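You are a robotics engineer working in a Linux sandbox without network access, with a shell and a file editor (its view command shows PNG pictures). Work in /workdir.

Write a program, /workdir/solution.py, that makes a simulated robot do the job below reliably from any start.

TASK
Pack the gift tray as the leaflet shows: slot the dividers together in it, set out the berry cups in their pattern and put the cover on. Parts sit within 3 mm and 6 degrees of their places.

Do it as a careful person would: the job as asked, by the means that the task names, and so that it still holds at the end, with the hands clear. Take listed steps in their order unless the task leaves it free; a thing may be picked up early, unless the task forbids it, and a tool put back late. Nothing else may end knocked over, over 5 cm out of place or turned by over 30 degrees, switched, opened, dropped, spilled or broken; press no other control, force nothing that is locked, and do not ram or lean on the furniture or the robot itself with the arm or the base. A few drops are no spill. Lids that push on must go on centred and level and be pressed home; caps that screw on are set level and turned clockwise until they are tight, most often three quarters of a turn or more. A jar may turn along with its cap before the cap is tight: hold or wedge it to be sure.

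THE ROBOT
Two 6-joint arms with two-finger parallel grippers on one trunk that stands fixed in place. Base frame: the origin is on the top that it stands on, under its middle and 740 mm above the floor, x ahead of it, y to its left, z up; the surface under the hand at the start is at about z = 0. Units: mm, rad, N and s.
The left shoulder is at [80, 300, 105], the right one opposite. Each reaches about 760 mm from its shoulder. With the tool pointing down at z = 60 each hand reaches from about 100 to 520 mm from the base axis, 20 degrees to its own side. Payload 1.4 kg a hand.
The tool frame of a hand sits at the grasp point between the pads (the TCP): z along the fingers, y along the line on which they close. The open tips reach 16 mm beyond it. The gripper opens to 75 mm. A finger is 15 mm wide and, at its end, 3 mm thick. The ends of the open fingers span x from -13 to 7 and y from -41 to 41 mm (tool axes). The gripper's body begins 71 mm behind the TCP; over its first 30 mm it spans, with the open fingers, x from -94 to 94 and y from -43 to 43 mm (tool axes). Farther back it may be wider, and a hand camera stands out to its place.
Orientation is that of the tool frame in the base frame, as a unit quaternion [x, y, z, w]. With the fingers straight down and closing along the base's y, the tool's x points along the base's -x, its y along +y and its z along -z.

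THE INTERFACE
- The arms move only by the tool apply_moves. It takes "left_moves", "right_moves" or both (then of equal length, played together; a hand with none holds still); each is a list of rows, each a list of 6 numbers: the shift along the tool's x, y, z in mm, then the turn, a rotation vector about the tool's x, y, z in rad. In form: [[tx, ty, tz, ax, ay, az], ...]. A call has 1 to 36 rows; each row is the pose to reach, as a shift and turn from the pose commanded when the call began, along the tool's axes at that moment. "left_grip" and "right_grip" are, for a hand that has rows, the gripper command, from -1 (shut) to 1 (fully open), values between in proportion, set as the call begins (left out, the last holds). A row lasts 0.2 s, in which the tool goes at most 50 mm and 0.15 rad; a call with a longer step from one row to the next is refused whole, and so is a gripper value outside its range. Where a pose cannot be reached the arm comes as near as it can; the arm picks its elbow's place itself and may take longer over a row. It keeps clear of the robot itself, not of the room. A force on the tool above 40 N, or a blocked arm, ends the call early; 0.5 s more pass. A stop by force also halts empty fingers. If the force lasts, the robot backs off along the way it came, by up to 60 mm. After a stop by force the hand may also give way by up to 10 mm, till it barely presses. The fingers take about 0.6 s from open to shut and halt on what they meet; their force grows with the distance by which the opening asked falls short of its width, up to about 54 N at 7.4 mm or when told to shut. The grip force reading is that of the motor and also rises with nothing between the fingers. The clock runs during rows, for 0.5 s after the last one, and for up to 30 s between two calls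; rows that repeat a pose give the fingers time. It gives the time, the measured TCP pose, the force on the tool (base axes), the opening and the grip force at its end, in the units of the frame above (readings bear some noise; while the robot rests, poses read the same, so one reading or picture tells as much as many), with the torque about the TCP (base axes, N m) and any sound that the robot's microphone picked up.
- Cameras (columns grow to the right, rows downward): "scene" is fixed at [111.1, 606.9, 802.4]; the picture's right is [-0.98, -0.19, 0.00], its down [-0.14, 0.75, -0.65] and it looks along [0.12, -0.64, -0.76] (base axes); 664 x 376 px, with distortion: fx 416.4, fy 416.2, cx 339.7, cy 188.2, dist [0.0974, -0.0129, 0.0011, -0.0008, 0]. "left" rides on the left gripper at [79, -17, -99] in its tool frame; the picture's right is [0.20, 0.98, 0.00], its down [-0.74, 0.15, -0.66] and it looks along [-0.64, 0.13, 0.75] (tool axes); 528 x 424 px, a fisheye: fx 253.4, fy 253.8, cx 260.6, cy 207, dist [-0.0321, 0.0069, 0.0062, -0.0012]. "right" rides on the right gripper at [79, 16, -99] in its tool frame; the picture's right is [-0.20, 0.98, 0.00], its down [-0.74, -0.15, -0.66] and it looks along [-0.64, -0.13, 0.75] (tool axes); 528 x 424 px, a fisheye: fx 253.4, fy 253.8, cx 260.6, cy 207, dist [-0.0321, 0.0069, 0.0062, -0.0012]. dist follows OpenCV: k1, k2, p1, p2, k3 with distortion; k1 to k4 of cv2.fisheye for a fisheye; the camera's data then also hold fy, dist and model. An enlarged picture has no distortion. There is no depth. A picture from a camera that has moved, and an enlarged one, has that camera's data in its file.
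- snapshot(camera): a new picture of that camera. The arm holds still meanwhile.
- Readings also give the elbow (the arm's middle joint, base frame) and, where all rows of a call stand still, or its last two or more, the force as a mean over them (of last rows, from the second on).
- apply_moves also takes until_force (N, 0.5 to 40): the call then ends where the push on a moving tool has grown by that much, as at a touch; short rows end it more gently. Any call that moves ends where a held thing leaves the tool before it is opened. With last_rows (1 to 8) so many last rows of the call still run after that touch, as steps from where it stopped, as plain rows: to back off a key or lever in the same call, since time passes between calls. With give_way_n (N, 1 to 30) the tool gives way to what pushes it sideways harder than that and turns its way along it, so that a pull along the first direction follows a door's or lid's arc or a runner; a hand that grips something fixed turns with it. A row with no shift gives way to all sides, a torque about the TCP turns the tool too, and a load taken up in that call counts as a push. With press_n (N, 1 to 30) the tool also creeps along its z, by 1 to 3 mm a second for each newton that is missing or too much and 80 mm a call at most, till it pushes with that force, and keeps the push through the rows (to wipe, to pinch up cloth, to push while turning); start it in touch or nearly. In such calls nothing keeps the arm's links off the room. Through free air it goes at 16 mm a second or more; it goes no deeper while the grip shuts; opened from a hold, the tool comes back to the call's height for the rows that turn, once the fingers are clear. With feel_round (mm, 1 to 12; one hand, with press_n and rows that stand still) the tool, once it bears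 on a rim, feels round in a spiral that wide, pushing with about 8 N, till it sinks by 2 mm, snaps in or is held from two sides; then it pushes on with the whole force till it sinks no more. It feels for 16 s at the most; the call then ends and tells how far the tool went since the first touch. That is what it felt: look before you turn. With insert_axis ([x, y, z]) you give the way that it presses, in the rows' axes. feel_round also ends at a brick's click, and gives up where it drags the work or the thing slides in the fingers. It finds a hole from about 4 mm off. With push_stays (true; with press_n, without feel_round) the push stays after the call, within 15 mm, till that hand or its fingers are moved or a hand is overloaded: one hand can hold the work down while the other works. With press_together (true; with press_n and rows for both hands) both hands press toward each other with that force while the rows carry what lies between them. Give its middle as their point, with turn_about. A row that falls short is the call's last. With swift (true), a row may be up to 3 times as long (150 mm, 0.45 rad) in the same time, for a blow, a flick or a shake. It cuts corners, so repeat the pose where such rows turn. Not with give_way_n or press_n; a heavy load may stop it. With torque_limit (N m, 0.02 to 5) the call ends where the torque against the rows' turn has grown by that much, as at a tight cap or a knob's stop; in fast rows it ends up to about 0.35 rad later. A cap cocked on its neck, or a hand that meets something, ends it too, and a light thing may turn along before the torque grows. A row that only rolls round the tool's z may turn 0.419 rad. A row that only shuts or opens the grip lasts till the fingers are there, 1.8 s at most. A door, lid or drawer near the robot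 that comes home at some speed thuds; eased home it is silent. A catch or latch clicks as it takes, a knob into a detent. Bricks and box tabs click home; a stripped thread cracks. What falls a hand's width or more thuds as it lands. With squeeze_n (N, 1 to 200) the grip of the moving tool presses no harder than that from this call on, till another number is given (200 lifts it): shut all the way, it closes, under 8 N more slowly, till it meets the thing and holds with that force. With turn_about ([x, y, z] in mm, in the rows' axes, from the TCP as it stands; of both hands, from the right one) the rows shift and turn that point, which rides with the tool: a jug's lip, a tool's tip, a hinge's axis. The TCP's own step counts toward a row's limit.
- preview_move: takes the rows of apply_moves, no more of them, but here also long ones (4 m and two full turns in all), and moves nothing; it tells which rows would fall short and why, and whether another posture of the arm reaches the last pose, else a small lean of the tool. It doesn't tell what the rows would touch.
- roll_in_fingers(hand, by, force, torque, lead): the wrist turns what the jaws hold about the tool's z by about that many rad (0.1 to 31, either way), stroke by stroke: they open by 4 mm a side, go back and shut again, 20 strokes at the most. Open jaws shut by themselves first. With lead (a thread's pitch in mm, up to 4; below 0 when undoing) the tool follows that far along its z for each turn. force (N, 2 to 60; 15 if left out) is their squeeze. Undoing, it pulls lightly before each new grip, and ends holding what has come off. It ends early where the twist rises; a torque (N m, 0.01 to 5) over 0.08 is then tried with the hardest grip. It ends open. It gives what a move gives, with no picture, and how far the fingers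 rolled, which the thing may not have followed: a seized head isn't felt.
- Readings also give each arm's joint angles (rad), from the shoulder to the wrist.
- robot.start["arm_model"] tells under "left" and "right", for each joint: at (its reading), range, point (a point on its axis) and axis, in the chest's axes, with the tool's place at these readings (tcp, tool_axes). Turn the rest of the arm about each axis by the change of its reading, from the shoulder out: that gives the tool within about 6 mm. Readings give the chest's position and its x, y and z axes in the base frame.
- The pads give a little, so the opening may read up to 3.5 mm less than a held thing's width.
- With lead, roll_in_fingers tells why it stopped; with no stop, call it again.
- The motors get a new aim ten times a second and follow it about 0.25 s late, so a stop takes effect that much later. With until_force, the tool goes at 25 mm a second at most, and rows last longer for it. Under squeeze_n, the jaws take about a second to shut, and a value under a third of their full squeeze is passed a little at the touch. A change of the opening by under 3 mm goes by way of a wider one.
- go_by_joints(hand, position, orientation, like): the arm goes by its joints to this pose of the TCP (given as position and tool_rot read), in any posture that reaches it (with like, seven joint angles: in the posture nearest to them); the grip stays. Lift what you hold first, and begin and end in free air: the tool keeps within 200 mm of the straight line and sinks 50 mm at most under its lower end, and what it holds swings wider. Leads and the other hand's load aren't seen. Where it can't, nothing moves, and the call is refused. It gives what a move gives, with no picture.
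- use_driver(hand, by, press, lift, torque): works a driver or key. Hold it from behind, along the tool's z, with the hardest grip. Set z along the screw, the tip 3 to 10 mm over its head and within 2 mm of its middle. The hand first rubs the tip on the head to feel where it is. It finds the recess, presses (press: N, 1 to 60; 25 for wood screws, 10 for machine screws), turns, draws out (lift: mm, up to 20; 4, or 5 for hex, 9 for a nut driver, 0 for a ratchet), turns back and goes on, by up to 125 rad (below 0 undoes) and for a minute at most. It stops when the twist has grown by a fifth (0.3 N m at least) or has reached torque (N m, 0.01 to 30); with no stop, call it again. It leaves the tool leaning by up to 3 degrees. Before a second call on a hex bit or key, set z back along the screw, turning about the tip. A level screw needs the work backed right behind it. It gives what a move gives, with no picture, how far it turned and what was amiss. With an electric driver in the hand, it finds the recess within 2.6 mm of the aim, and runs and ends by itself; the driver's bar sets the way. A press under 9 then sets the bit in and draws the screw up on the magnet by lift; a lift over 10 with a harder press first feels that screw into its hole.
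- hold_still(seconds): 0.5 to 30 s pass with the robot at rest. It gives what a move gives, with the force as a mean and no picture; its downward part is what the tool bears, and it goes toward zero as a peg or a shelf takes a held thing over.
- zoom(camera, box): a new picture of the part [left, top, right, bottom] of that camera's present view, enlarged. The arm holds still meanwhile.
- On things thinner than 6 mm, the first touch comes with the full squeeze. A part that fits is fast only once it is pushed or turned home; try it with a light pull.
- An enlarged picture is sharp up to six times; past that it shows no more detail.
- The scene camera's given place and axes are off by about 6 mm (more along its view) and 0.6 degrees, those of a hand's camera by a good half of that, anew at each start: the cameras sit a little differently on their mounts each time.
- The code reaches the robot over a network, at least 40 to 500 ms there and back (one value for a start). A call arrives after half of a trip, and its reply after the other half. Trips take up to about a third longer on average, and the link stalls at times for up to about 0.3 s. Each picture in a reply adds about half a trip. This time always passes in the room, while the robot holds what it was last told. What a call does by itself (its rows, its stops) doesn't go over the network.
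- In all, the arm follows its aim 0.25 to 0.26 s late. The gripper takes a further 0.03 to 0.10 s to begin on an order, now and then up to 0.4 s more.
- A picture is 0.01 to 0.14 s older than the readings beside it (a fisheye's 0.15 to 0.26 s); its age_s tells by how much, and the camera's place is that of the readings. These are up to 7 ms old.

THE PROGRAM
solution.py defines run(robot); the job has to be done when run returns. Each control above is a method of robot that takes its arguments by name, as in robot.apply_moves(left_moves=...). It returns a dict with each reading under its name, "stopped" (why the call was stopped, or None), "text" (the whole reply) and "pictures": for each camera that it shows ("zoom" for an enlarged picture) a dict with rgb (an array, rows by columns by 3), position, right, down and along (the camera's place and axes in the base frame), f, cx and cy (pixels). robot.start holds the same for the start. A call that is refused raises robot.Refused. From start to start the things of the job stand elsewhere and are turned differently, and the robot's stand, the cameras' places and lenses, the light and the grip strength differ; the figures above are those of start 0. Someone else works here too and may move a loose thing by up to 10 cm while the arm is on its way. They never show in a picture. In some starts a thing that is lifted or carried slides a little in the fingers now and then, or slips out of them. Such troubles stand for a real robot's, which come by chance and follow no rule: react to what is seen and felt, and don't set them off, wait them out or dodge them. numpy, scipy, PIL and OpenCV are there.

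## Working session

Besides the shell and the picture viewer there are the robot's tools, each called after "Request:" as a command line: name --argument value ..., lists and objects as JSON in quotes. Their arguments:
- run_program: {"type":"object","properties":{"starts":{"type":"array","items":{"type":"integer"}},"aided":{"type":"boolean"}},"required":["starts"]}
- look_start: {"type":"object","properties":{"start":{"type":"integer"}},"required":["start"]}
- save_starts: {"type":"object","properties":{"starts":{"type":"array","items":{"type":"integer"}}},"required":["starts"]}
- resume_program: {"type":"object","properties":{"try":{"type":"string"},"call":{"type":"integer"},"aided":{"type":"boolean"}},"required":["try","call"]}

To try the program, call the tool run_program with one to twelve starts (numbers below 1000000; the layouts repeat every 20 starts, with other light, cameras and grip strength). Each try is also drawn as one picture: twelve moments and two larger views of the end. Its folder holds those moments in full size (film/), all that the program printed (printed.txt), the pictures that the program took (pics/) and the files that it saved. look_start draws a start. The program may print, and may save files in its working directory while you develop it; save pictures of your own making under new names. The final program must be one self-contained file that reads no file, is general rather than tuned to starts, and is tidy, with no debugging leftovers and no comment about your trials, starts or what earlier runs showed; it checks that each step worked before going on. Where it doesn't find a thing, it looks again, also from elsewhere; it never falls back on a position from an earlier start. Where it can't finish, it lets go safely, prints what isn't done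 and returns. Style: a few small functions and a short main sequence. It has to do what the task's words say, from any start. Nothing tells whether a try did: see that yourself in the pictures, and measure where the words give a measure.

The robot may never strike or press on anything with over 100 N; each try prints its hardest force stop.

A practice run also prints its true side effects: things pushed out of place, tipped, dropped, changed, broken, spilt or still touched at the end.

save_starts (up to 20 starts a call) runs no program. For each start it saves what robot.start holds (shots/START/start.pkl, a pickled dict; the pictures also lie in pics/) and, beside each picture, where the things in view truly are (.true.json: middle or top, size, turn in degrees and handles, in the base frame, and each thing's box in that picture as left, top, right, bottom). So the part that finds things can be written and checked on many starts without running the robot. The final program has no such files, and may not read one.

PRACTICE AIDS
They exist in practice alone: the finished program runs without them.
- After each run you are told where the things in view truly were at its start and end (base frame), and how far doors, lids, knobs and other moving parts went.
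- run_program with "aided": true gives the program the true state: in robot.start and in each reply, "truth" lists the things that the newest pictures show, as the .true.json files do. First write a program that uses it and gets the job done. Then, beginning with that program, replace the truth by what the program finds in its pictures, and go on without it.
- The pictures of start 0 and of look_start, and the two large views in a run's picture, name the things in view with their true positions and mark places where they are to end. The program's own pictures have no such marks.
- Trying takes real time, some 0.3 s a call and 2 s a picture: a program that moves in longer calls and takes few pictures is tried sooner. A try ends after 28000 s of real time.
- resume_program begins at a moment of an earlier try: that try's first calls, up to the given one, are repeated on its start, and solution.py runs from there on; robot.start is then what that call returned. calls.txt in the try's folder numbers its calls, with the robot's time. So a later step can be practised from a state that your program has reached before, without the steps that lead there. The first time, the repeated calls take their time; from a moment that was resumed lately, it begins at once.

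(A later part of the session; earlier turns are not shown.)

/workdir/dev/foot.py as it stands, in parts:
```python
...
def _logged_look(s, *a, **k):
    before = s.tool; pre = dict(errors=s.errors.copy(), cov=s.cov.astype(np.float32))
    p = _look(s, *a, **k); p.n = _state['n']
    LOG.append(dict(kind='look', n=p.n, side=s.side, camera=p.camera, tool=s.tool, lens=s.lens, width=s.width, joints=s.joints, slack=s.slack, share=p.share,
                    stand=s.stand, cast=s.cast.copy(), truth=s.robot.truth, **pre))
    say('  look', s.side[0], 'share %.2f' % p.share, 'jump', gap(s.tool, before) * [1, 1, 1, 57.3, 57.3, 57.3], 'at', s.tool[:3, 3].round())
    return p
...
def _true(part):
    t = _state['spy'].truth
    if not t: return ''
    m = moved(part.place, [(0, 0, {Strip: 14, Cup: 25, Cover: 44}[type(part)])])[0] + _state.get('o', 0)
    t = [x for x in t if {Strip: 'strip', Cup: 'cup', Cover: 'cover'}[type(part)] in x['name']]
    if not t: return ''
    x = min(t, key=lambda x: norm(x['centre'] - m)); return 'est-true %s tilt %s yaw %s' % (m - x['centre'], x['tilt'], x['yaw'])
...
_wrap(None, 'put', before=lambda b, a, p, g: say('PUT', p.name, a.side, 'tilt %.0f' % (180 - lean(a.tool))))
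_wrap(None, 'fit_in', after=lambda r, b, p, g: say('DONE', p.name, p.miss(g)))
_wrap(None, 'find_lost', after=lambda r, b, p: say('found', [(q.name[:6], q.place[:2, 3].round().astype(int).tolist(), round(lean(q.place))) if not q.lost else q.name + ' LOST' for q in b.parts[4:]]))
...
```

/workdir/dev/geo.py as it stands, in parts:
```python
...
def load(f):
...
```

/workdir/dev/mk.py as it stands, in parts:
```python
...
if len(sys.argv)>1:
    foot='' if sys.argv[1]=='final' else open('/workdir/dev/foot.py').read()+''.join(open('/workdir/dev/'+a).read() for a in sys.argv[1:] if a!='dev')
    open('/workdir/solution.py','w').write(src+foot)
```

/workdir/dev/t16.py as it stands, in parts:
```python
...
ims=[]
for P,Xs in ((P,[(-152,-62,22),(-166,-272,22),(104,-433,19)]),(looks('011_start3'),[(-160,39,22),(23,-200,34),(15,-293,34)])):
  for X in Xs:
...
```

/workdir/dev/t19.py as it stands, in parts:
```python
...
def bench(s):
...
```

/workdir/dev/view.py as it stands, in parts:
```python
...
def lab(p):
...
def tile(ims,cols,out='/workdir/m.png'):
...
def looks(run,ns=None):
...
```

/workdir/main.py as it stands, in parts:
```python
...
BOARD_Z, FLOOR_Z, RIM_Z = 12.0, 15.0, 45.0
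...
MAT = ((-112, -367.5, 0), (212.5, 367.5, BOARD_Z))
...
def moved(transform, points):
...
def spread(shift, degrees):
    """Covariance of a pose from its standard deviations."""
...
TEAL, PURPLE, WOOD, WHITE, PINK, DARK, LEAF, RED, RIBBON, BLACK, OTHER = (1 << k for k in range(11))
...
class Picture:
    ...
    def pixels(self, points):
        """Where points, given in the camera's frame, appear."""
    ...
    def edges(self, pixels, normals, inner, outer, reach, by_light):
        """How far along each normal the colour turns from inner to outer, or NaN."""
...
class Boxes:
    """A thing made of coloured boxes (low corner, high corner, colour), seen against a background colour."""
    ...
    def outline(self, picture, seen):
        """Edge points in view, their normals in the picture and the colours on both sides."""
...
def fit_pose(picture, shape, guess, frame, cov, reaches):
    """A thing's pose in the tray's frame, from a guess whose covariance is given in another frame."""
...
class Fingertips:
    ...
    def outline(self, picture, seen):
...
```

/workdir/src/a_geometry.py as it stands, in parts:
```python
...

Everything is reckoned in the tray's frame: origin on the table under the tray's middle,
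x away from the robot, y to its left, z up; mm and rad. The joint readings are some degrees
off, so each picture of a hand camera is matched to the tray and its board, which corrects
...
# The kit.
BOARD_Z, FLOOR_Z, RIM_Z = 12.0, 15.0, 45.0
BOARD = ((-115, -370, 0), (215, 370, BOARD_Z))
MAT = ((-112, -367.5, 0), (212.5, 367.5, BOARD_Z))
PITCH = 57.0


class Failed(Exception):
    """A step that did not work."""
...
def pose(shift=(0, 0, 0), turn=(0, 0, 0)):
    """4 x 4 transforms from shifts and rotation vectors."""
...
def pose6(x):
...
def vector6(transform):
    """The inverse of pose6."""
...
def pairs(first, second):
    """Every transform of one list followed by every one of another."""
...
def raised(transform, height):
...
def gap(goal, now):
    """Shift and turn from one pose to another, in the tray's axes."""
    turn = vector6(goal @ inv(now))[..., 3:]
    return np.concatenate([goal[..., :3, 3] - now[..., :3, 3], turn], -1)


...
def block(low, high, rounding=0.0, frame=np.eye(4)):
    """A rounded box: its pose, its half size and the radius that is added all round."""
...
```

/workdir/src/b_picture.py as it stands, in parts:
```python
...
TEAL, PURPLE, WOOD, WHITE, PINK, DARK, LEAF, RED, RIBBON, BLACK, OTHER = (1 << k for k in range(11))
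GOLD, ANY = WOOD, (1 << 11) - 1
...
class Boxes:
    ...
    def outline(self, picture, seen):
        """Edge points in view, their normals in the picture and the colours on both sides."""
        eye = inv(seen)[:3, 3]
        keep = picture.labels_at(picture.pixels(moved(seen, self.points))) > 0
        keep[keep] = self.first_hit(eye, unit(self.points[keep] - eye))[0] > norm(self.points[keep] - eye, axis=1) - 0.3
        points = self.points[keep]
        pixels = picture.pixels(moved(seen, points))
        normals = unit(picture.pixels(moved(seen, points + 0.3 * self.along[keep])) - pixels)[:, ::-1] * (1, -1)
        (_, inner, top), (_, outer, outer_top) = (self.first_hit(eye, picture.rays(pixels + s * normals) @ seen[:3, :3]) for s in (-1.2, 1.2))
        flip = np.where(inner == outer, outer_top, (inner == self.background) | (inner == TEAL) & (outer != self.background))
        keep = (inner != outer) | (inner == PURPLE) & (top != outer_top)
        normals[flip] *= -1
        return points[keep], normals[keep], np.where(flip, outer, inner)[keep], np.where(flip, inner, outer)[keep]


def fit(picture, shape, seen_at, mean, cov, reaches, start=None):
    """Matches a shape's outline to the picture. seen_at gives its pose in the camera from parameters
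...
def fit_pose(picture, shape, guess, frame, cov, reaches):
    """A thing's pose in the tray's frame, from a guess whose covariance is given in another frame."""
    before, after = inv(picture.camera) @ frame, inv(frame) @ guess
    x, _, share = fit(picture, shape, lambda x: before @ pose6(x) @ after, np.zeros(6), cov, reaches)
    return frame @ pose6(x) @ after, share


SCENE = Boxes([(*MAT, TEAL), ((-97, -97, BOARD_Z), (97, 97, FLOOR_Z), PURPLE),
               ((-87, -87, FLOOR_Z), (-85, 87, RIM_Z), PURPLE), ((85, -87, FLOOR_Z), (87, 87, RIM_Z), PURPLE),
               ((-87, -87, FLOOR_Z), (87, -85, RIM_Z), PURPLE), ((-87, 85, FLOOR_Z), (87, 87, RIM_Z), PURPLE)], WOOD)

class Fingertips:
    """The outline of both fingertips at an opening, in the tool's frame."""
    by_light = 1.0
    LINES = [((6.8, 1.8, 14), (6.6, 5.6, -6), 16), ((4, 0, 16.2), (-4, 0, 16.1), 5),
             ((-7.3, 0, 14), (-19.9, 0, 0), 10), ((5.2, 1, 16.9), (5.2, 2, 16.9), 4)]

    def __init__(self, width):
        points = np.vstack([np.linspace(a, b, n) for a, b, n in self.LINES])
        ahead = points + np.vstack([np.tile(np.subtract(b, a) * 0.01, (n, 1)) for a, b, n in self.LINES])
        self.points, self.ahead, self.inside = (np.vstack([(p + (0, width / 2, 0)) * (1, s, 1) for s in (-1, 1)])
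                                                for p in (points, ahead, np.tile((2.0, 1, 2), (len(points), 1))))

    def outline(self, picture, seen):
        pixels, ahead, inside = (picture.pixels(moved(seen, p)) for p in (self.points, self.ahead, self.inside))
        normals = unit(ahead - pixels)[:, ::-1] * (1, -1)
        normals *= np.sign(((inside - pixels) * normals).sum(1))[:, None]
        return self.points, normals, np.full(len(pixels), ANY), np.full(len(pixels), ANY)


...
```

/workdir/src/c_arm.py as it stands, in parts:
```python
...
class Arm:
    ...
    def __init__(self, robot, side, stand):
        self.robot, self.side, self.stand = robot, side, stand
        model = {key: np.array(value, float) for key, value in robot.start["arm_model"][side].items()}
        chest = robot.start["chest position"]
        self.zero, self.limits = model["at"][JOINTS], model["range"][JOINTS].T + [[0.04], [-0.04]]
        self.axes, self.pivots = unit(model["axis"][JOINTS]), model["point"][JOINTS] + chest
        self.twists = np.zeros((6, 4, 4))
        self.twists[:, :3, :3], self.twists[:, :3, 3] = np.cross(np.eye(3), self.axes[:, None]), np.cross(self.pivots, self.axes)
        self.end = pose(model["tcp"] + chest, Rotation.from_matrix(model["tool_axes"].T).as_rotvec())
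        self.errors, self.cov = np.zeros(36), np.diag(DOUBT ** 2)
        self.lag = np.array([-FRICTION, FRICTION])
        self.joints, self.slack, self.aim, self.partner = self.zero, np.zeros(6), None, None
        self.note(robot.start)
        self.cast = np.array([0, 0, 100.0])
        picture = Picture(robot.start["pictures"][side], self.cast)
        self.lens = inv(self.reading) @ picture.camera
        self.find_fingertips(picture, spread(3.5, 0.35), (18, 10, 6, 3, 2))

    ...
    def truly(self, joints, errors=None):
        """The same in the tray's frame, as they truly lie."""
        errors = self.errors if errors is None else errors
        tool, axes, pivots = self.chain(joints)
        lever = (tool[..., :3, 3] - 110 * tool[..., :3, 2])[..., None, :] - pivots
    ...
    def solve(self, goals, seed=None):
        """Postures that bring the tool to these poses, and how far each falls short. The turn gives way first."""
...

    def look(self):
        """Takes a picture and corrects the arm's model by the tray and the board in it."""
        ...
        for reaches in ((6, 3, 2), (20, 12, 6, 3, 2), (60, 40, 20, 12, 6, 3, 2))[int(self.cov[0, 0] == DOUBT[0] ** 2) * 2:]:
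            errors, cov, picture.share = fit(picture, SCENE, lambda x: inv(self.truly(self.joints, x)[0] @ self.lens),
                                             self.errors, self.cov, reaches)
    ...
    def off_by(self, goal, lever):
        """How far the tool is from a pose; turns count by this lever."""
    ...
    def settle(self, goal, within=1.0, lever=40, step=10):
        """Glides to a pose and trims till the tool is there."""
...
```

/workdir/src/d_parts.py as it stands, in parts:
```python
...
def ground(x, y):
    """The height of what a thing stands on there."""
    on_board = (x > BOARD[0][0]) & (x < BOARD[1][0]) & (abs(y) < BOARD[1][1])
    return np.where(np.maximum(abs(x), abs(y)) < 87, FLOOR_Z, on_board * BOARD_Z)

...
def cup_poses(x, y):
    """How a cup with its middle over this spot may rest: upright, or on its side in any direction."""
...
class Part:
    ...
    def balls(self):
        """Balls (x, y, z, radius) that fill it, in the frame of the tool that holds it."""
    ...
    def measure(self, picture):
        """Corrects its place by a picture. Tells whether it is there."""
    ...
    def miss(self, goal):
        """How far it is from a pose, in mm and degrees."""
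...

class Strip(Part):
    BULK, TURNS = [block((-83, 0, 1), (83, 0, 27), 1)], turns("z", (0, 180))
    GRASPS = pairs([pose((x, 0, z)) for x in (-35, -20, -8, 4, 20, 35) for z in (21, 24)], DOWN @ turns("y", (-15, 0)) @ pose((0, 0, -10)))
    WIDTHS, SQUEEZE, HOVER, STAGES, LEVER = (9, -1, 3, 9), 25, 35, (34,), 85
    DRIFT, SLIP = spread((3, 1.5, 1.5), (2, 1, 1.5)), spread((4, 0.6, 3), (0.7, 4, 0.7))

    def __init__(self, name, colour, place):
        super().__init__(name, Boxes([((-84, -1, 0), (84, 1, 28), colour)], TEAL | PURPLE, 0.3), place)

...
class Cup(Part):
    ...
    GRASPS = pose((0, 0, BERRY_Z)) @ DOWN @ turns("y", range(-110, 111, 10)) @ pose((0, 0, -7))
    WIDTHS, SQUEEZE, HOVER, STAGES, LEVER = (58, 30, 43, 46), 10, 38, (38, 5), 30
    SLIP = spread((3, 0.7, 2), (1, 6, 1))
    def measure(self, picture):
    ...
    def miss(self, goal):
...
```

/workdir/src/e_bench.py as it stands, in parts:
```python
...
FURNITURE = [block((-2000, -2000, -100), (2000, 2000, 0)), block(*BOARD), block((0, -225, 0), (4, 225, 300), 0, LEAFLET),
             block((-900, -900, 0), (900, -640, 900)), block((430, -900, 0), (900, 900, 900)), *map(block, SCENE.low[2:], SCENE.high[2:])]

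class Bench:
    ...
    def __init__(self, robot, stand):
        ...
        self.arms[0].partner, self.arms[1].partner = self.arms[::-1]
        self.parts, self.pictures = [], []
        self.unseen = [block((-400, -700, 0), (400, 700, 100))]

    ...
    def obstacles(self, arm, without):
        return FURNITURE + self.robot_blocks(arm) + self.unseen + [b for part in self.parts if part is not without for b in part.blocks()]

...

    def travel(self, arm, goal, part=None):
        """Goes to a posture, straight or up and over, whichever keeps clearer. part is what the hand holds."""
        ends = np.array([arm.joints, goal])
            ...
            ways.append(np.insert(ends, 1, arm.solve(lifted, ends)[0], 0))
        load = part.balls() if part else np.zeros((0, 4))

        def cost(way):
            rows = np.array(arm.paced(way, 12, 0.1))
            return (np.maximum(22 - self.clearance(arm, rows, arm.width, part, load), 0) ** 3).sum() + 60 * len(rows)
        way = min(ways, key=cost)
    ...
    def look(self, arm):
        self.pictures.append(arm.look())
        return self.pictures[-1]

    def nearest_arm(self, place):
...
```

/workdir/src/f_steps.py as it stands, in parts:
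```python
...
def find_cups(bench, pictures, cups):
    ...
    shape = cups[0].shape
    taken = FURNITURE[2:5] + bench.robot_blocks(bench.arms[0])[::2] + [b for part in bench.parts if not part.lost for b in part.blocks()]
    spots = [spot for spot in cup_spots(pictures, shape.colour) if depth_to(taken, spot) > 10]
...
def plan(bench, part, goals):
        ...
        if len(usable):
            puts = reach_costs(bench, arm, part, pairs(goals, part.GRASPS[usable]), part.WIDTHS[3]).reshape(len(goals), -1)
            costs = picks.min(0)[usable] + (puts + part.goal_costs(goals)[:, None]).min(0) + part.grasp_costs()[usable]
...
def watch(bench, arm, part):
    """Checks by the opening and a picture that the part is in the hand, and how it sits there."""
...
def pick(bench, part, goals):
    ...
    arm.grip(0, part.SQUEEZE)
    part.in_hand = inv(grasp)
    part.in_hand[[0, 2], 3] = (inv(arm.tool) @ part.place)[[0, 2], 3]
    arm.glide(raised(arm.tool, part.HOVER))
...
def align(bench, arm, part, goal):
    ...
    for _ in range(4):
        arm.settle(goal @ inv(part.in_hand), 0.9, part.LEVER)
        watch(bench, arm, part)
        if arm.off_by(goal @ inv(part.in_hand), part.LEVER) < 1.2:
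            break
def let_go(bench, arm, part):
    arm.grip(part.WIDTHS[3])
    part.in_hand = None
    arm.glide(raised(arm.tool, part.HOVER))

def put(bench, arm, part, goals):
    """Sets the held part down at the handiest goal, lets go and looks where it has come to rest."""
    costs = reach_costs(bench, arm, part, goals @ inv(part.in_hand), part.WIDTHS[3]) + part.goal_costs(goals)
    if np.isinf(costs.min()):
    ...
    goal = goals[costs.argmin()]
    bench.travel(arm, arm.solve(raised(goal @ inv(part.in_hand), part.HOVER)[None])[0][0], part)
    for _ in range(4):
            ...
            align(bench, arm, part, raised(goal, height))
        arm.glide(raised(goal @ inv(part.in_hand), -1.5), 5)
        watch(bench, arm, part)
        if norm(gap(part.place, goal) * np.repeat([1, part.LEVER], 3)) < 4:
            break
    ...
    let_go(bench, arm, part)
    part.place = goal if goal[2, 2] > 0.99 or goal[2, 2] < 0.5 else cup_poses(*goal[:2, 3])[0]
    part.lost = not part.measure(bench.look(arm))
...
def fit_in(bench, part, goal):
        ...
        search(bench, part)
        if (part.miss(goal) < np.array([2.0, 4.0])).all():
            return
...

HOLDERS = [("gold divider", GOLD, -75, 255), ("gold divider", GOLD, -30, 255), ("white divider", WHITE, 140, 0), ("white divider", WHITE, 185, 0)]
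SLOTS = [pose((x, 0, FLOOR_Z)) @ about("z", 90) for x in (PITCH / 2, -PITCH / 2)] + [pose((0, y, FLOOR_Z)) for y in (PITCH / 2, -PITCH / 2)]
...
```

```bash
cd /workdir && python tab.py | head -60; cat shots/1/pics/000_scene.true.json | head -c 2500
```

```text
== 0 cam [111.1 606.9 802.4] [ 0.1223 -0.6389 -0.7595] 416.4 (376, 664, 3) 253.4 (424, 528, 3) [395.8, 295.4, 120.5] [396.9, -295.6, 126.5]
   berry cup [(355, -273, 37, -34), (420, -167, 37, -131), (156, -227, 25, -162), (201, -410, 25, -115), (491, -286, 37, -167), (138, -69, 25, -30), (310, -185, 37, 172), (377, -408, 25, -124), (430, -262, 37, 99)] {(41.0, 41.0, 50.0)}
   divider strip [(215, 235, 26, -90), (260, 235, 26, -90), (430, -20, 26, -90), (475, -20, 26, -90)] {(168.0, 2.0, 28.0)}
   gift cover [(400, 235, 56, -90)] {(184.0, 184.0, 88.0)}
   gift tray [(290, -20, 29, -90)] {(194.0, 194.0, 33.0)}
   gift tray parts board [(340, -20, 12, -90)] {(740.0, 330.0, 24.0)}
== 1 cam [-505.3 1075.8 1296.5] [ 0.4414 -0.5766 -0.6875] 493.4 (376, 664, 3) 253.4 (424, 528, 3) [398.3, 295.1, 112.9] [395.8, -295.5, 120.3]
   berry cup [(138, 105, 25, 8), (327, -154, 37, 92), (220, -94, 37, 14), (458, -182, 37, 21), (135, 41, 25, -34), (387, -228, 25, -170), (462, -113, 37, -136), (149, -154, 25, -96), (349, -64, 37, -64)] {(41.0, 41.0, 50.0)}
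   divider strip [(215, 435, 26, -90), (260, 435, 26, -90), (430, 180, 26, -90), (475, 180, 26, -90)] {(168.0, 2.0, 28.0)}
   gift cover [(400, 435, 56, -90)] {(184.0, 184.0, 88.0)}
   gift tray [(290, 180, 29, -90)] {(194.0, 194.0, 33.0)}
   gift tray parts board [(340, 180, 12, -90)] {(740.0, 330.0, 24.0)}
== 2 cam [-185.9 -370.7  945.9] [ 0.3799  0.4704 -0.7965] 493.4 (376, 664, 3) 253.4 (424, 528, 3) [398.4, 294.8, 113.7] [397.9, -295.5, 125.2]
   berry cup [(308, -169, 37, -108), (422, -228, 37, 22), (130, 9, 25, -17), (258, -249, 37, -17), (129, 220, 19, -97), (416, -312, 25, 126), (134, -117, 25, -71), (460, -67, 37, -77), (215, -135, 37, -23)] {(41.0, 41.0, 50.0)}
   divider strip [(215, 335, 26, -90), (260, 335, 26, -90), (430, 80, 26, -90), (475, 80, 26, -90)] {(168.0, 2.0, 28.0)}
   gift cover [(400, 432, 56, 96)] {(184.0, 184.0, 88.0)}
   gift tray [(290, 80, 29, -90)] {(194.0, 194.0, 33.0)}
   gift tray parts board [(340, 80, 12, -90)] {(740.0, 330.0, 24.0)}
== 3 cam [-57.1 360.1 988.7] [ 0.2491 -0.5621 -0.7886] 421.5 (376, 664, 3) 253.4 (424, 528, 3) [398.3, 295.1, 111.6] [188.4, -629.4, 116.9]
   berry cup [(305, -513, 37, -11), (479, -398, 37, -110), (337, -581, 37, 120), (145, -512, 25, -71), (130, -181, 25, -157), (186, -608, 25, -57), (456, -643, 19, 138), (313, -420, 37, -134), (229, -503, 37, 24)] {(41.0, 41.0, 50.0)}
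   divider strip [(215, 35, 26, -90), (260, 35, 26, -90), (430, -220, 26, -90), (475, -220, 26, -90)] {(168.0, 2.0, 28.0)}
   gift cover [(382, 131, 56, -3)] {(184.0, 184.0, 88.0)}
   truffle [(300, 488, 8, 126), (200, 483, 8, 36)] {(41.0, 41.0, 36.0)}
== 4 cam [-512.9  817.4 1509.5] [ 0.4472 -0.3775 -0.8109] 493.4 (376, 664, 3) 253.4 (424, 528, 3) [392.0, 296.0, 108.0] [397.5, -295.2, 122.2]
   berry cup [(463, -35, 37, -119), (145, 32, 25, -150), (135, 184, 25, -40), (286, -112, 37, -73), (142, -54, 25, -32), (217, -234, 21, 166), (314, -252, 19, -5), (382, -213, 25, -25), (214, -79, 37, 150)] {(41.0, 41.0, 50.0)}
   divider strip [(215, 435, 26, -90), (260, 435, 26, -90), (430, 180, 26, -90), (475, 180, 26, -90)] {(168.0, 2.0, 28.0)}
   gift cover [(400, 435, 56, -90)] {(184.0, 184.0, 88.0)}
   gift tray [(290, 180, 29, -90)] {(194.0, 194.0, 33.0)}
   gift tray parts board [(340, 180, 12, -90)] {(740.0, 330.0, 24.0)}
== 5 cam [-136.6 -276.8  908.6] [ 0.3875  0.3284 -0.8614] 375.8 (376, 664, 3) 253.4 (424, 528, 3) [391.9, 295.0, 114.0] [397.2, -295.6, 119.5]
   berry cup [(448, -57, 37, -66), (322, -106, 37, 54), (240, -43, 37, 108), (407, -128, 37, -14), (137, 166, 25, -26), (255, -274, 25, -48), (174, -258, 25, -136), (468, -207, 37, 27), (136, -183, 25, -43)] {(41.0, 41.0, 50.0)}
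   divider strip [(215, 385, 26, -90), (260, 385, 26, -90), (430, 130, 26, -90), (475, 130, 26, -90)] {(168.0, 2.0, 28.0)}
   gift cover [(373, 397, 56, -90)] {(184.0, 184.0, 88.0)}
   gift tray [(290, 130, 29, -90)] {(194.0, 194.0, 33.0)}
   gift tray parts board [(340, 130, 12, -90)] {(740.0, 330.0, 24.0)}
== 6 cam [  65.5    2.4 1087.5] [ 0.1388  0.0642 -0.9882] 365.4 (376, 664, 3) 253.4 (424, 528, 3) [396.9, 295.5, 113.1] [396.0, -295.3, 119.4]
   berry cup [(456, -81, 37, -71), (295, -152, 37, -127), (182, -147, 37, 111), (256, -329, 25, 36), (121, 165, 25, 50), (155, -82, 25, 18), (401, -206, 37, -151), (194, -239, 37, -138), (492, -189, 37, 75)] {(41.0, 41.0, 50.0)}
   divider strip [(215, 335, 26, -90), (260, 335, 26, -90), (430, 80, 26, -90), (475, 80, 26, -90)] {(168.0, 2.0, 28.0)}
   gift cover [(387, 390, 56, -105)] {(184.0, 184.0, 88.0)}
   gift tray [(290, 80, 29, -90)] {(194.0, 194.0, 33.0)}
   gift tray parts board [(340, 80, 12, -90)] {(740.0, 330.0, 24.0)}
== 7 cam [  28.2 -334.9  944.1] [ 0.2041  0.4861 -0.8497] 473.0 (376, 664, 3) 253.4 (424, 528, 3) [397.1, 294.9, 112.9] [396.5, -295.5, 119.1]
   berry cup [(132, -30, 25, 77), (415, -224, 25, 102), (363, -53, 37, 165), (452, -133, 37, -150), (144, 213, 25, -85), (269, -119, 37, 57), (289, -30, 37, 101), (203, -136, 37, 8), (307, -228, 25, 124)] {(41.0, 41.0, 50.0)}
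   divider strip [(215, 435, 26, -90), (260, 435, 26, -90), (430, 180, 26, -90), (475, 180, 26, -90)] {(168.0, 2.0, 28.0)}
   gift cover [(456, 516, 53, 80)] {(184.0, 184.0, 88.0)}
   gift tray [(290, 180, 29, -90)] {(194.0, 194.0, 33.0)}
   gift tray parts board [(340, 180, 12, -90)] {(740.0, 330.0, 24.0)}
== 8 cam [-122.6  973.6  411.1] [ 0.3386 -0.885  -0.3196] 493.4 (376, 664, 3) 253.4 (424, 528, 3) [396.8, 294.9, 128.6] [399.3, -296.2, 125.8]
   berry cup [(344, -303, 19, -144), (74, -142, 25, -16), (513, -131, 19, -91), (347, -153, 37, 18), (88, 68, 25, 35), (136, -288, 19, 6), (210, -287, 25, -160), (369, -8, 37, 140), (419, -214, 37, 20)] {(41.0, 41.0, 50.0)}
   divider strip [(165, 385, 26, -90), (210, 385, 26, -90), (380, 130, 26, -90), (425, 130, 26, -90)] {(168.0, 2.0, 28.0)}
   gift cover [(327, 477, 56, -179)] {(184.0, 184.0, 88.0)}
   gift tray leaflet [(573, 160, 133, -91)] {(420.0, 193.0, 265.0)}
   gift tray parts board [(290, 130, 12, -90)] {(740.0, 330.0, 24.0)}
== 9 cam [  61.2   11.2 1094.5] [ 0.1136  0.0675 -0.9912] 319.2 (376, 664, 3) 253.4 (424, 528, 3) [395.8, 295.2, 114.7] [394.8, -295.8, 121.8]
   berry cup [(310, -266, 25, -85), (321, -81, 37, 58), (367, -194, 37, -103), (211, -54, 37, 66), (453, -122, 37, 177), (134, -165, 25, -113), (129, -69, 25, 130), (237, -195, 37, 28), (469, -22, 37, -67)] {(41.0, 41.0, 50.0)}
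   divider strip [(215, 385, 26, -90), (260, 385, 26, -90), (430, 130, 26, -90), (475, 130, 26, -90)] {(168.0, 2.0, 28.0)}
   gift cover [(383, 456, 56, -94)] {(184.0, 184.0, 88.0)}
   gift tray [(290, 130, 29, -90)] {(194.0, 194.0, 33.0)}
   gift tray parts board [(340, 130, 12, -90)] {(740.0, 330.0, 24.0)}
== 10 cam [ -3.4 504.9 909.8] [ 0.2082 -0.525  -0.8252] 420.6 (376, 664, 3) 253.4 (424, 528, 3) [397.9, 295.4, 112.2] [398.3, -295.7, 119.0]
{"time_s": 0.0, "things": [{"name": "divider strip", "centre": [215.0, 435.0, 26.0], "size": [168.0, 2.0, 28.0], "yaw": -90.0, "tilt": 0, "foot_top_z": [12.0, 40.0], "box": [266, 255, 303, 294]}, {"name": "divider strip", "centre": [260.0, 435.0, 26.0], "size": [168.0, 2.0, 28.0], "yaw": -90.0, "tilt": 0, "foot_top_z": [12.0, 40.0], "box": [255, 249, 293, 287]}, {"name": "divider strip", "centre": [430.0, 180.0, 26.0], "size": [168.0, 2.0, 28.0], "yaw": -90.0, "tilt": 0, "foot_top_z": [12.0, 40.0], "box": [273, 190, 300, 215]}, {"name": "divider strip", "centre": [475.0, 180.0, 26.0], "size": [168.0, 2.0, 28.0], "yaw": -90.0, "tilt": 0, "foot_top_z": [12.0, 40.0], "box": [264, 181, 295, 210]}, {"name": "berry cup", "centre": [138.0, 105.0, 25.0], "size": [41.0, 41.0, 50.0], "yaw": 8.0, "tilt": 0, "foot_top_z": [0.0, 50.0], "box": [360, 217, 372, 233]}, {"name": "berry cup", "centre": [327.0, -154.0, 37.0], "size": [41.0, 41.0, 50.0], "yaw": 92.0, "tilt": 0, "foot_top_z": [12.0, 62.0], "box": [361, 155, 371, 170]}, {"name": "berry cup", "centre": [220.0, -94.0, 37.0], "size": [41.0, 41.0, 50.0], "yaw": 14.0, "tilt": 0, "foot_top_z": [12.0, 62.0], "box": [375, 175, 386, 190]}, {"name": "berry cup", "centre": [458.0, -182.0, 37.0], "size": [41.0, 41.0, 50.0], "yaw": 21.0, "tilt": 0, "foot_top_z": [12.0, 62.0], "box": [339, 139, 349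, 153]}, {"name": "berry cup", "centre": [135.0, 41.0, 25.0], "size": [41.0, 41.0, 50.0], "yaw": -34.0, "tilt": 0, "foot_top_z": [0.0, 50.0], "box": [371, 206, 383, 223]}, {"name": "berry cup", "centre": [387.0, -228.0, 25.0], "size": [41.0, 41.0, 50.0], "yaw": -170.0, "tilt": 0, "foot_top_z": [0.0, 50.0], "box": [359, 141, 370, 157]}, {"name": "berry cup", "centre": [462.0, -113.0, 37.0], "size": [41.0, 41.0, 50.0], "yaw": -136.0, "tilt": 0, "foot_top_z": [12.0, 62.0], "box": [328, 147, 338, 161]}, {"name": "berry cup", "centre": [149.0, -154.0, 25.0], "size": [41.0, 41.0, 50.0], "yaw": -96.0, "tilt": 0, "foot_top_z": [0.0, 50.0], "box": [398, 177, 409, 191]}, {"name": "berry cup", "centre": [349.0, -64.0, 37.0], "size": [41.0, 41.0, 50.0], "yaw": -64.0, "tilt": 0, "foot_top_z": [12.0, 62.0], "box": [343, 164, 353, 179]}, {"name": "gift cover", "centre": [400.0, 435.0, 56.0], "size": [184.0, 184.0, 88.0], "yaw": -90.0, "tilt": 0, "foot_top_z": [12.0, 100.0], "box": [200, 208, 284, 282]}, {"name": "gift tray parts board", "centre": [340.0, 180.0, 12.0], "size": [740.0, 330.0, 24.0], "yaw": -90.0, "tilt": 0, "foot_top_z": [0.0, 24.0]
```

```bash
cd /workdir/dev && cat > t20.py <<'E'
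from view import *
P={p.n:p for p in looks('013_start1',[43,45,48,70,85,87])}
ims=[]
for n in (45,70,87):
    p=P[n]; ims+= [np.clip(p.rgb*1.2,0,255), lab(p)]
tile(ims,2)
E
python t20.py; grep -h '"gift tray"' -A0 ../shots/1/pics/*.true.json | python -c "
import sys,json
for l in sys.stdin:
    for t in json.loads(l)['things']:
        if 'tray' in t['name']: print(t)
"
```

```text
{'name': 'gift tray parts board', 'centre': [340.0, 180.0, 12.0], 'size': [740.0, 330.0, 24.0], 'yaw': -90.0, 'tilt': 0, 'foot_top_z': [0.0, 24.0], 'box': [-21, -14, 542, 226]}
{'name': 'gift tray', 'centre': [290.0, 180.0, 29.0], 'size': [194.0, 194.0, 33.0], 'yaw': -90.0, 'tilt': 0, 'foot_top_z': [12.0, 45.0], 'box': [-18, -75, 289, 154]}Traceback (most recent call last):
  File "<string>", line 4, in <module>
    for t in json.loads(l)['things']:
             ~~~~~~~~~~^^^
    return _default_decoder.decode(s)
           ~~~~~~~~~~~~~~~~~~~~~~~^^^
    obj, end = self.raw_decode(s, idx=_w(s, 0).end())
               ~~~~~~~~~~~~~~~^^^^^^^^^^^^^^^^^^^^^^^
    raise JSONDecodeError("Expecting value", s, err.value) from None
json.decoder.JSONDecodeError: Expecting value: line 1 column 1 (char 0)
```

View /workdir/m.png

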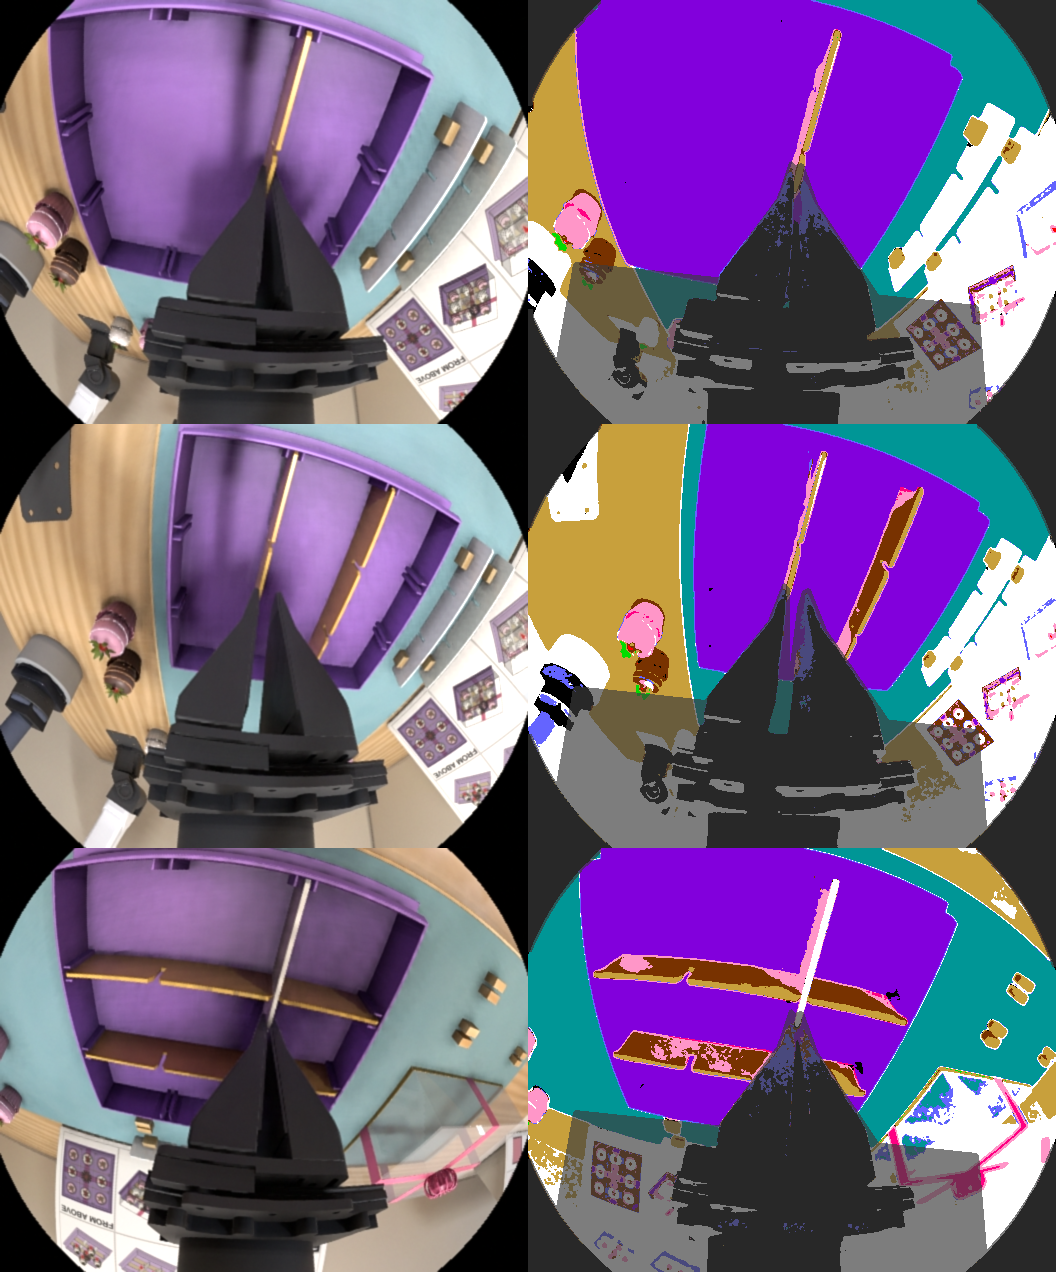

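```bash
cd /workdir/dev && cat > t21.py <<'E'
from view import *
P=[p for r in ('013_start1','011_start3','012_start23') for p in looks(r) if norm(p.camera[:2,3])<330 and p.share>0.5 and (r!='013_start1' or p.n<44)]
print(len(P))
def scene(f=15,fl=97,o=87,i=85,top=45,fz=None):
    fz=fz or f
    return Boxes([(*MAT, TEAL), ((-fl, -fl, BOARD_Z), (fl, fl, f), PURPLE),((-i, -i, BOARD_Z), (i, i, fz), PURPLE),
               ((-o, -o, f), (-i, o, top), PURPLE), ((i, -o, f), (o, o, top), PURPLE),
               ((-o, -o, f), (o, -i, top), PURPLE), ((-o, i, f), (o, o, top), PURPLE)], WOOD)
def score(S):
    tot=0;n=0;good=0
    for p in P:
        T,sh=fit_pose(p,S,np.eye(4),np.eye(4),spread(3,0.5),(3,2))
        seen=inv(p.camera)@T
        X,nn,a,b=S.outline(p,seen);d=p.edges(p.pixels(moved(seen,X)),nn,a,b,2,0)
        ok=~np.isnan(d);tot+=np.minimum(d[ok]**2,1).sum();n+=ok.sum();good+=len(d)
    return round(np.sqrt(tot/n),4),n,good
for kw in [{},dict(f=14),dict(f=16),dict(f=17),dict(fz=17),dict(o=88),dict(o=87.5),dict(i=84.5),dict(i=85.5),dict(top=44),dict(fl=96.5)]:
    print(kw,score(scene(**kw)))
E
python t21.py
```

```text
38
{} (np.float64(0.5011), np.int64(28631), 35842)
{'f': 14} (np.float64(0.5105), np.int64(27241), 35816)
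{'f': 16} (np.float64(0.41), np.int64(28491), 35761)
{'f': 17} (np.float64(0.3464), np.int64(28075), 35847)
{'fz': 17} (np.float64(0.3744), np.int64(25162), 31917)
{'o': 88} (np.float64(0.5608), np.int64(28039), 35631)
{'o': 87.5} (np.float64(0.5371), np.int64(28472), 35661)
{'i': 84.5} (np.float64(0.539), np.int64(27677), 35820)
{'i': 85.5} (np.float64(0.4684), np.int64(29220), 35860)
{'top': 44} (np.float64(0.439), np.int64(28507), 35726)
{'fl': 96.5} (np.float64(0.5278), np.int64(28740), 35798)
```

```bash
cd /workdir/dev && sed -i 's/^for kw in .*/for kw in [dict(f=17,**k) for k in [{},dict(fz=16.5),dict(fz=18),dict(o=86.5),dict(o=87.5),dict(i=84.5),dict(i=85.5),dict(top=44.5),dict(top=45.5),dict(fl=96.5),dict(fl=97.5)]]+[dict(f=17.5,fz=17),dict(f=18,fz=17)]:/' t21.py && python t21.py
```

```text
38
{'f': 17} (np.float64(0.3464), np.int64(28075), 35847)
{'f': 17, 'fz': 16.5} (np.float64(0.353), np.int64(24667), 32002)
{'f': 17, 'fz': 18} (np.float64(0.3786), np.int64(24499), 31818)
{'f': 17, 'o': 86.5} (np.float64(0.39), np.int64(27972), 35586)
{'f': 17, 'o': 87.5} (np.float64(0.3725), np.int64(28084), 35616)
{'f': 17, 'i': 84.5} (np.float64(0.3897), np.int64(27665), 35792)
{'f': 17, 'i': 85.5} (np.float64(0.3995), np.int64(28606), 35887)
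{'f': 17, 'top': 44.5} (np.float64(0.3526), np.int64(28045), 35919)
{'f': 17, 'top': 45.5} (np.float64(0.3579), np.int64(27908), 35652)
{'f': 17, 'fl': 96.5} (np.float64(0.3764), np.int64(28202), 35674)
{'f': 17, 'fl': 97.5} (np.float64(0.3728), np.int64(27959), 35922)
{'f': 17.5, 'fz': 17} (np.float64(0.3541), np.int64(24538), 32019)
{'f': 18, 'fz': 17} (np.float64(0.3712), np.int64(24274), 31924)
```

```bash
cd /workdir && cp -r src dev/src_013 && python - <<'E'
import re
def sub(f,a,b,n=1):
    s=open('src/'+f).read(); assert s.count(a)>=1,(f,a); open('src/'+f,'w').write(s.replace(a,b) if n==0 else s.replace(a,b,n))
sub('a_geometry.py',"""Everything is reckoned in the tray's frame: origin on the table under the tray's middle,
x away from the robot, y to its left, z up; mm and rad.""","""Everything is reckoned in the board's frame: origin on the table under the tray's usual place,
x away from the robot, y to its left, z up; mm and rad.""")
sub('a_geometry.py',"12.0, 15.0, 45.0","12.0, 17.0, 45.0")
sub('a_geometry.py',"""MAT = ((-112, -367.5, 0), (212.5, 367.5, BOARD_Z))
""","""MAT = ((-112, -367.5, 0), (212.5, 367.5, BOARD_Z))
TRAY = [((-97, -97, BOARD_Z), (97, 97, FLOOR_Z)),
        ((-87, -87, FLOOR_Z), (-85, 87, RIM_Z)), ((85, -87, FLOOR_Z), (87, 87, RIM_Z)),
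        ((-87, -87, FLOOR_Z), (87, -85, RIM_Z)), ((-87, 85, FLOOR_Z), (87, 87, RIM_Z))]
""")
sub('a_geometry.py',"in the tray's axes","in the board's axes")
sub('b_picture.py',"A thing's pose in the tray's frame","A thing's pose in the board's frame")
s=open('src/b_picture.py').read()
i=s.index('SCENE = Boxes(');j=s.index('class Fingertips')
s=s[:i]+'''class Scene:
    """The board's mat, and the tray at its place."""
    by_light = 0.0
    MAT, TRAY = Boxes([(*MAT, TEAL)], WOOD), Boxes([(*box, PURPLE) for box in TRAY], TEAL | WOOD)

    def __init__(self, tray):
        self.tray = tray

    def outline(self, picture, seen):
        points, *rest = self.TRAY.outline(picture, seen @ self.tray)
        return [np.concatenate(both) for both in zip(self.MAT.outline(picture, seen), (moved(self.tray, points), *rest))]


'''+s[j:]
s=s.replace("(inner == self.background) | (inner == TEAL) & (outer != self.background))","inner == self.background)")
open('src/b_picture.py','w').write(s)
sub('c_arm.py',"The same in the tray's frame","The same in the board's frame")
sub('c_arm.py',"def look(self):","def look(self, scene):")
sub('c_arm.py',"fit(picture, SCENE, ","fit(picture, scene, ")
sub('c_arm.py',"""        self.joints, self.slack, self.aim, self.partner = self.zero, np.zeros(6), None, None
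""","""        self.joints, self.slack = self.zero, np.zeros(6)
        self.aim = self.partner = self.load = None
""")
sub('d_parts.py',"""    on_board = (x > BOARD[0][0]) & (x < BOARD[1][0]) & (abs(y) < BOARD[1][1])
    return np.where(np.maximum(abs(x), abs(y)) < 87, FLOOR_Z, on_board * BOARD_Z)""","""    on_board = (x > BOARD[0][0]) & (x < BOARD[1][0]) & (abs(y) < BOARD[1][1])
    return np.where(np.maximum(abs(x), abs(y)) < 87, FLOOR_Z, on_board * BOARD_Z)""")
sub('d_parts.py','''class Strip(Part):''','''class Tray(Part):
    BULK, DRIFT = [block(*box) for box in TRAY], spread((1.5, 1.5, 0.01), (0.01, 0.01, 0.7))

    def holds(self, part):
        return part.place is not None and part.in_hand is None and abs((inv(self.place) @ part.place)[:2, 3]).max() < 80


class Strip(Part):''')
sub('d_parts.py',"25, 35, (34,), 85","25, 35, (32,), 85")
sub('d_parts.py',"spread((4, 0.6, 3), (0.7, 4, 0.7))","spread((3, 0.3, 2), (0.5, 3, 0.4))")
sub('d_parts.py',"(84, 1, 28), colour)]","(84, 1, 28), colour | PINK)]")
sub('d_parts.py',"10, 38, (38, 5), 30","10, 52, (52, 6), 30")
sub('e_bench.py',", *map(block, SCENE.low[2:], SCENE.high[2:])]","]")
sub('e_bench.py',"""        self.parts, self.pictures = [], []
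""","""        self.tray = Tray("tray", Scene.TRAY, np.eye(4))
        self.parts = []
""")
sub('e_bench.py',"for part in self.parts if part is not without","for part in [self.tray, *self.parts] if part is not without")
sub('e_bench.py','''    def travel(self, arm, goal, part=None):
        """Goes to a posture, straight or up and over, whichever keeps clearer. part is what the hand holds."""''','''    def travel(self, arm, goal):
        """Goes to a posture, straight or up and over, whichever keeps clearer."""''')
sub('e_bench.py',"""        load = part.balls() if part else np.zeros((0, 4))
""","""        load = arm.load.balls() if arm.load else np.zeros((0, 4))
""")
sub('e_bench.py',"arm.width, part, load)","arm.width, arm.load, load)")
sub('e_bench.py','''        self.pictures.append(arm.look())
        return self.pictures[-1]
''','''        """Takes a picture. Where it shows the tray from near by, the tray and all in it get their present place."""
        picture, before = arm.look(Scene(self.tray.place)), self.tray.place
        if norm(moved(inv(arm.tool) @ before, [(0, 0, 0)])[0, :2]) < 100:
            packed = list(filter(self.tray.holds, self.parts))
            self.tray.lost = not self.tray.measure(picture)
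            for part in packed:
                part.place = self.tray.place @ inv(before) @ part.place
        return picture
''')
sub('f_steps.py',"taken = FURNITURE[2:5] + ","taken = FURNITURE[2:] + ")
sub('f_steps.py',"""    part.in_hand = inv(grasp)
""","""    arm.load, part.in_hand = part, inv(grasp)
""")
sub('f_steps.py',"""        arm.settle(goal @ inv(part.in_hand), 0.9, part.LEVER)
        watch(bench, arm, part)
        if arm.off_by(goal @ inv(part.in_hand), part.LEVER) < 1.2:""","""        arm.settle(bench.tray.place @ goal @ inv(part.in_hand), 0.9, part.LEVER)
        watch(bench, arm, part)
        if arm.off_by(bench.tray.place @ goal @ inv(part.in_hand), part.LEVER) < 1.2:""")
sub('f_steps.py',"    part.in_hand = None\n","    arm.load = part.in_hand = None\n")
sub('f_steps.py',"part, goals @ inv(part.in_hand), part.WIDTHS[3])","part, bench.tray.place @ goals @ inv(part.in_hand), part.WIDTHS[3])")
sub('f_steps.py',"arm.solve(raised(goal @ inv(part.in_hand), part.HOVER)[None])[0][0], part)","arm.solve(raised(bench.tray.place @ goal @ inv(part.in_hand), part.HOVER)[None])[0][0])")
sub('f_steps.py',"raised(goal @ inv(part.in_hand), -1.5), 5)","raised(bench.tray.place @ goal @ inv(part.in_hand), -0.5), 5)")
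sub('f_steps.py',"gap(part.place, goal)","gap(part.place, bench.tray.place @ goal)")
sub('f_steps.py',"    part.place = goal if goal[2, 2] > 0.99 or goal[2, 2] < 0.5 else cup_poses(*goal[:2, 3])[0]","    part.place = bench.tray.place @ (goal if goal[2, 2] > 0.99 or goal[2, 2] < 0.5 else pose(goal[:3, 3] * (1, 1, 0) + (0, 0, BOARD_Z)))")
sub('f_steps.py',"pairs(goals, part.GRASPS[usable])","pairs(bench.tray.place @ goals, part.GRASPS[usable])")
sub('f_steps.py',"(part.miss(goal) <","(part.miss(bench.tray.place @ goal) <")
sub('f_steps.py','("gold divider", GOLD, -75, 255), ("gold divider", GOLD, -30, 255)','("gold divider", GOLD | DARK, -75, 255), ("gold divider", GOLD | DARK, -30, 255)')
s=open('dev/foot.py').read()
s=s.replace("p.miss(g)","p.miss(b.tray.place @ g)").replace("{Strip: 14,","{Tray: 28.5, Strip: 14,").replace("{Strip: 'strip',","{Tray: 'gift tray', Strip: 'strip',").replace("in x['name']]","in x['name'] and 'board' not in x['name']]")
s=s.replace("truth=s.robot.truth, **pre","truth=s.robot.truth, tray=a[0].tray, **pre")
open('dev/foot.py','w').write(s)
E
cd dev && python mk.py dev && cat > t22.py <<'E'
from view import *
import pickle
L=pickle.load(open('../runs/013_start1/log.pkl','rb'))['log']
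P={p.n:p for p in looks('013_start1')}
for e in L:
    if e['kind'] in('hand','measure') and 'divider' in e['name']:
        p=P[e['n']];s=Strip('x',GOLD|DARK if 'gold' in e['name'] else WHITE,e['place'])
        T,sh=fit_pose(p,s.shape,s.place,s.place,s.DRIFT,(10,6,3,2))
        t=Tray('t',Scene.TRAY,np.eye(4));Tt,sht=fit_pose(p,t.shape,t.place,t.place,t.DRIFT,(10,6,3,2))
        x,_,sc=fit(p,Scene(np.eye(4)),lambda x:inv(p.camera)@pose6(x),np.zeros(6),spread(2,.3),(6,3,2))
        print(e['n'],e['kind'],e['name'],round(sh,2),vector6(T)*[1,1,1,57.3,57.3,57.3],'tray',round(sht,2),vector6(Tt)[[0,1,5]]*[1,1,57.3],'scene %.2f'%sc,x*[1,1,1,57.3,57.3,57.3])
E
python t22.py
```

```text
32 measure gold divider 0.79 [-75.06 253.94  12.02  -0.    -0.    90.  ] tray 0.0 [0. 0. 0.] scene 0.45 [-0.01 -0.01 -0.   -0.    0.   -0.  ]
37 hand gold divider 0.91 [-75.21 254.4   47.29  -0.03  -0.54  90.2 ] tray 0.0 [0. 0. 0.] scene 0.48 [ 0.05  0.03  0.02  0.01 -0.    0.02]
43 hand gold divider 0.94 [ 28.1    0.2   48.59   0.71   0.42 -89.98] tray 0.86 [-0.   -0.02 -0.03] scene 0.71 [ 0.02 -0.02  0.   -0.01  0.07 -0.04]
45 hand gold divider 0.69 [ 28.07  -0.17  17.32   0.2    0.48 -90.04] tray 0.88 [ 0.02 -0.04 -0.03] scene 0.68 [ 0.03 -0.05  0.01 -0.01  0.03 -0.03]
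48 measure gold divider 0.71 [ 28.36   0.    15.01  -0.39   0.43 -90.07] tray 0.88 [-0.05  0.   -0.09] scene 0.73 [-0.03  0.03 -0.    0.06  0.06 -0.09]
51 measure gold divider 0.82 [-29.93 254.02  12.    -0.09  -0.01  89.97] tray 0.0 [0. 0. 0.] scene 0.40 [-0.16 -0.02  0.07 -0.03  0.   -0.04]
57 hand gold divider 0.91 [-29.38 255.17  46.12  -0.3   -0.2   90.1 ] tray 0.0 [0. 0. 0.] scene 0.41 [-0.03 -0.01  0.01 -0.01 -0.   -0.01]
62 hand gold divider 1.0 [-29.89   0.47  47.95  -0.04   0.66 -89.98] tray 0.83 [ 0.25 -0.05 -0.04] scene 0.78 [ 0.26 -0.05 -0.15 -0.01  0.03 -0.04]
65 hand gold divider 0.98 [-29.3    0.65  48.     0.01   0.71 -90.1 ] tray 0.83 [ 0.24 -0.1  -0.04] scene 0.78 [ 0.28 -0.13 -0.22 -0.05  0.04 -0.03]
67 hand gold divider 0.76 [-29.03   1.44  17.49   0.57   0.51 -90.13] tray 0.85 [ 0.11  0.06 -0.06] scene 0.77 [-0.06  0.03 -1.   -0.18 -1.2  -0.04]
70 measure gold divider 0.73 [-28.35   1.14  15.04  -0.28   0.21 -90.3 ] tray 0.84 [ 0.22 -0.1  -0.11] scene 0.71 [ 0.29 -0.11 -0.59  0.   -0.32 -0.05]
73 measure white divider 0.8 [141.46  -0.57  12.16  -0.06   0.17 -89.96] tray 0.56 [-0.08  1.17  0.15] scene 0.58 [-0.    0.67 -0.18  0.14 -0.13  0.11]
80 hand white divider 0.82 [140.09  -0.28  45.34  -0.6    0.57 -90.08] tray 0.56 [-0.05  1.55  0.17] scene 0.61 [-0.05  0.22 -0.5   0.27 -0.16  0.07]
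85 hand white divider 0.89 [-0.48 29.24 48.82  0.16  0.57  0.34] tray 0.82 [-0.14  0.01  0.11] scene 0.73 [-0.04 -0.03 -0.08 -0.05  0.06 -0.03]
87 hand white divider 0.54 [-0.78 28.44 18.64 -0.24  0.45  0.17] tray 0.82 [0.03 0.06 0.19] scene 0.70 [ 0.03  0.01 -0.11 -0.03  0.06  0.06]
```

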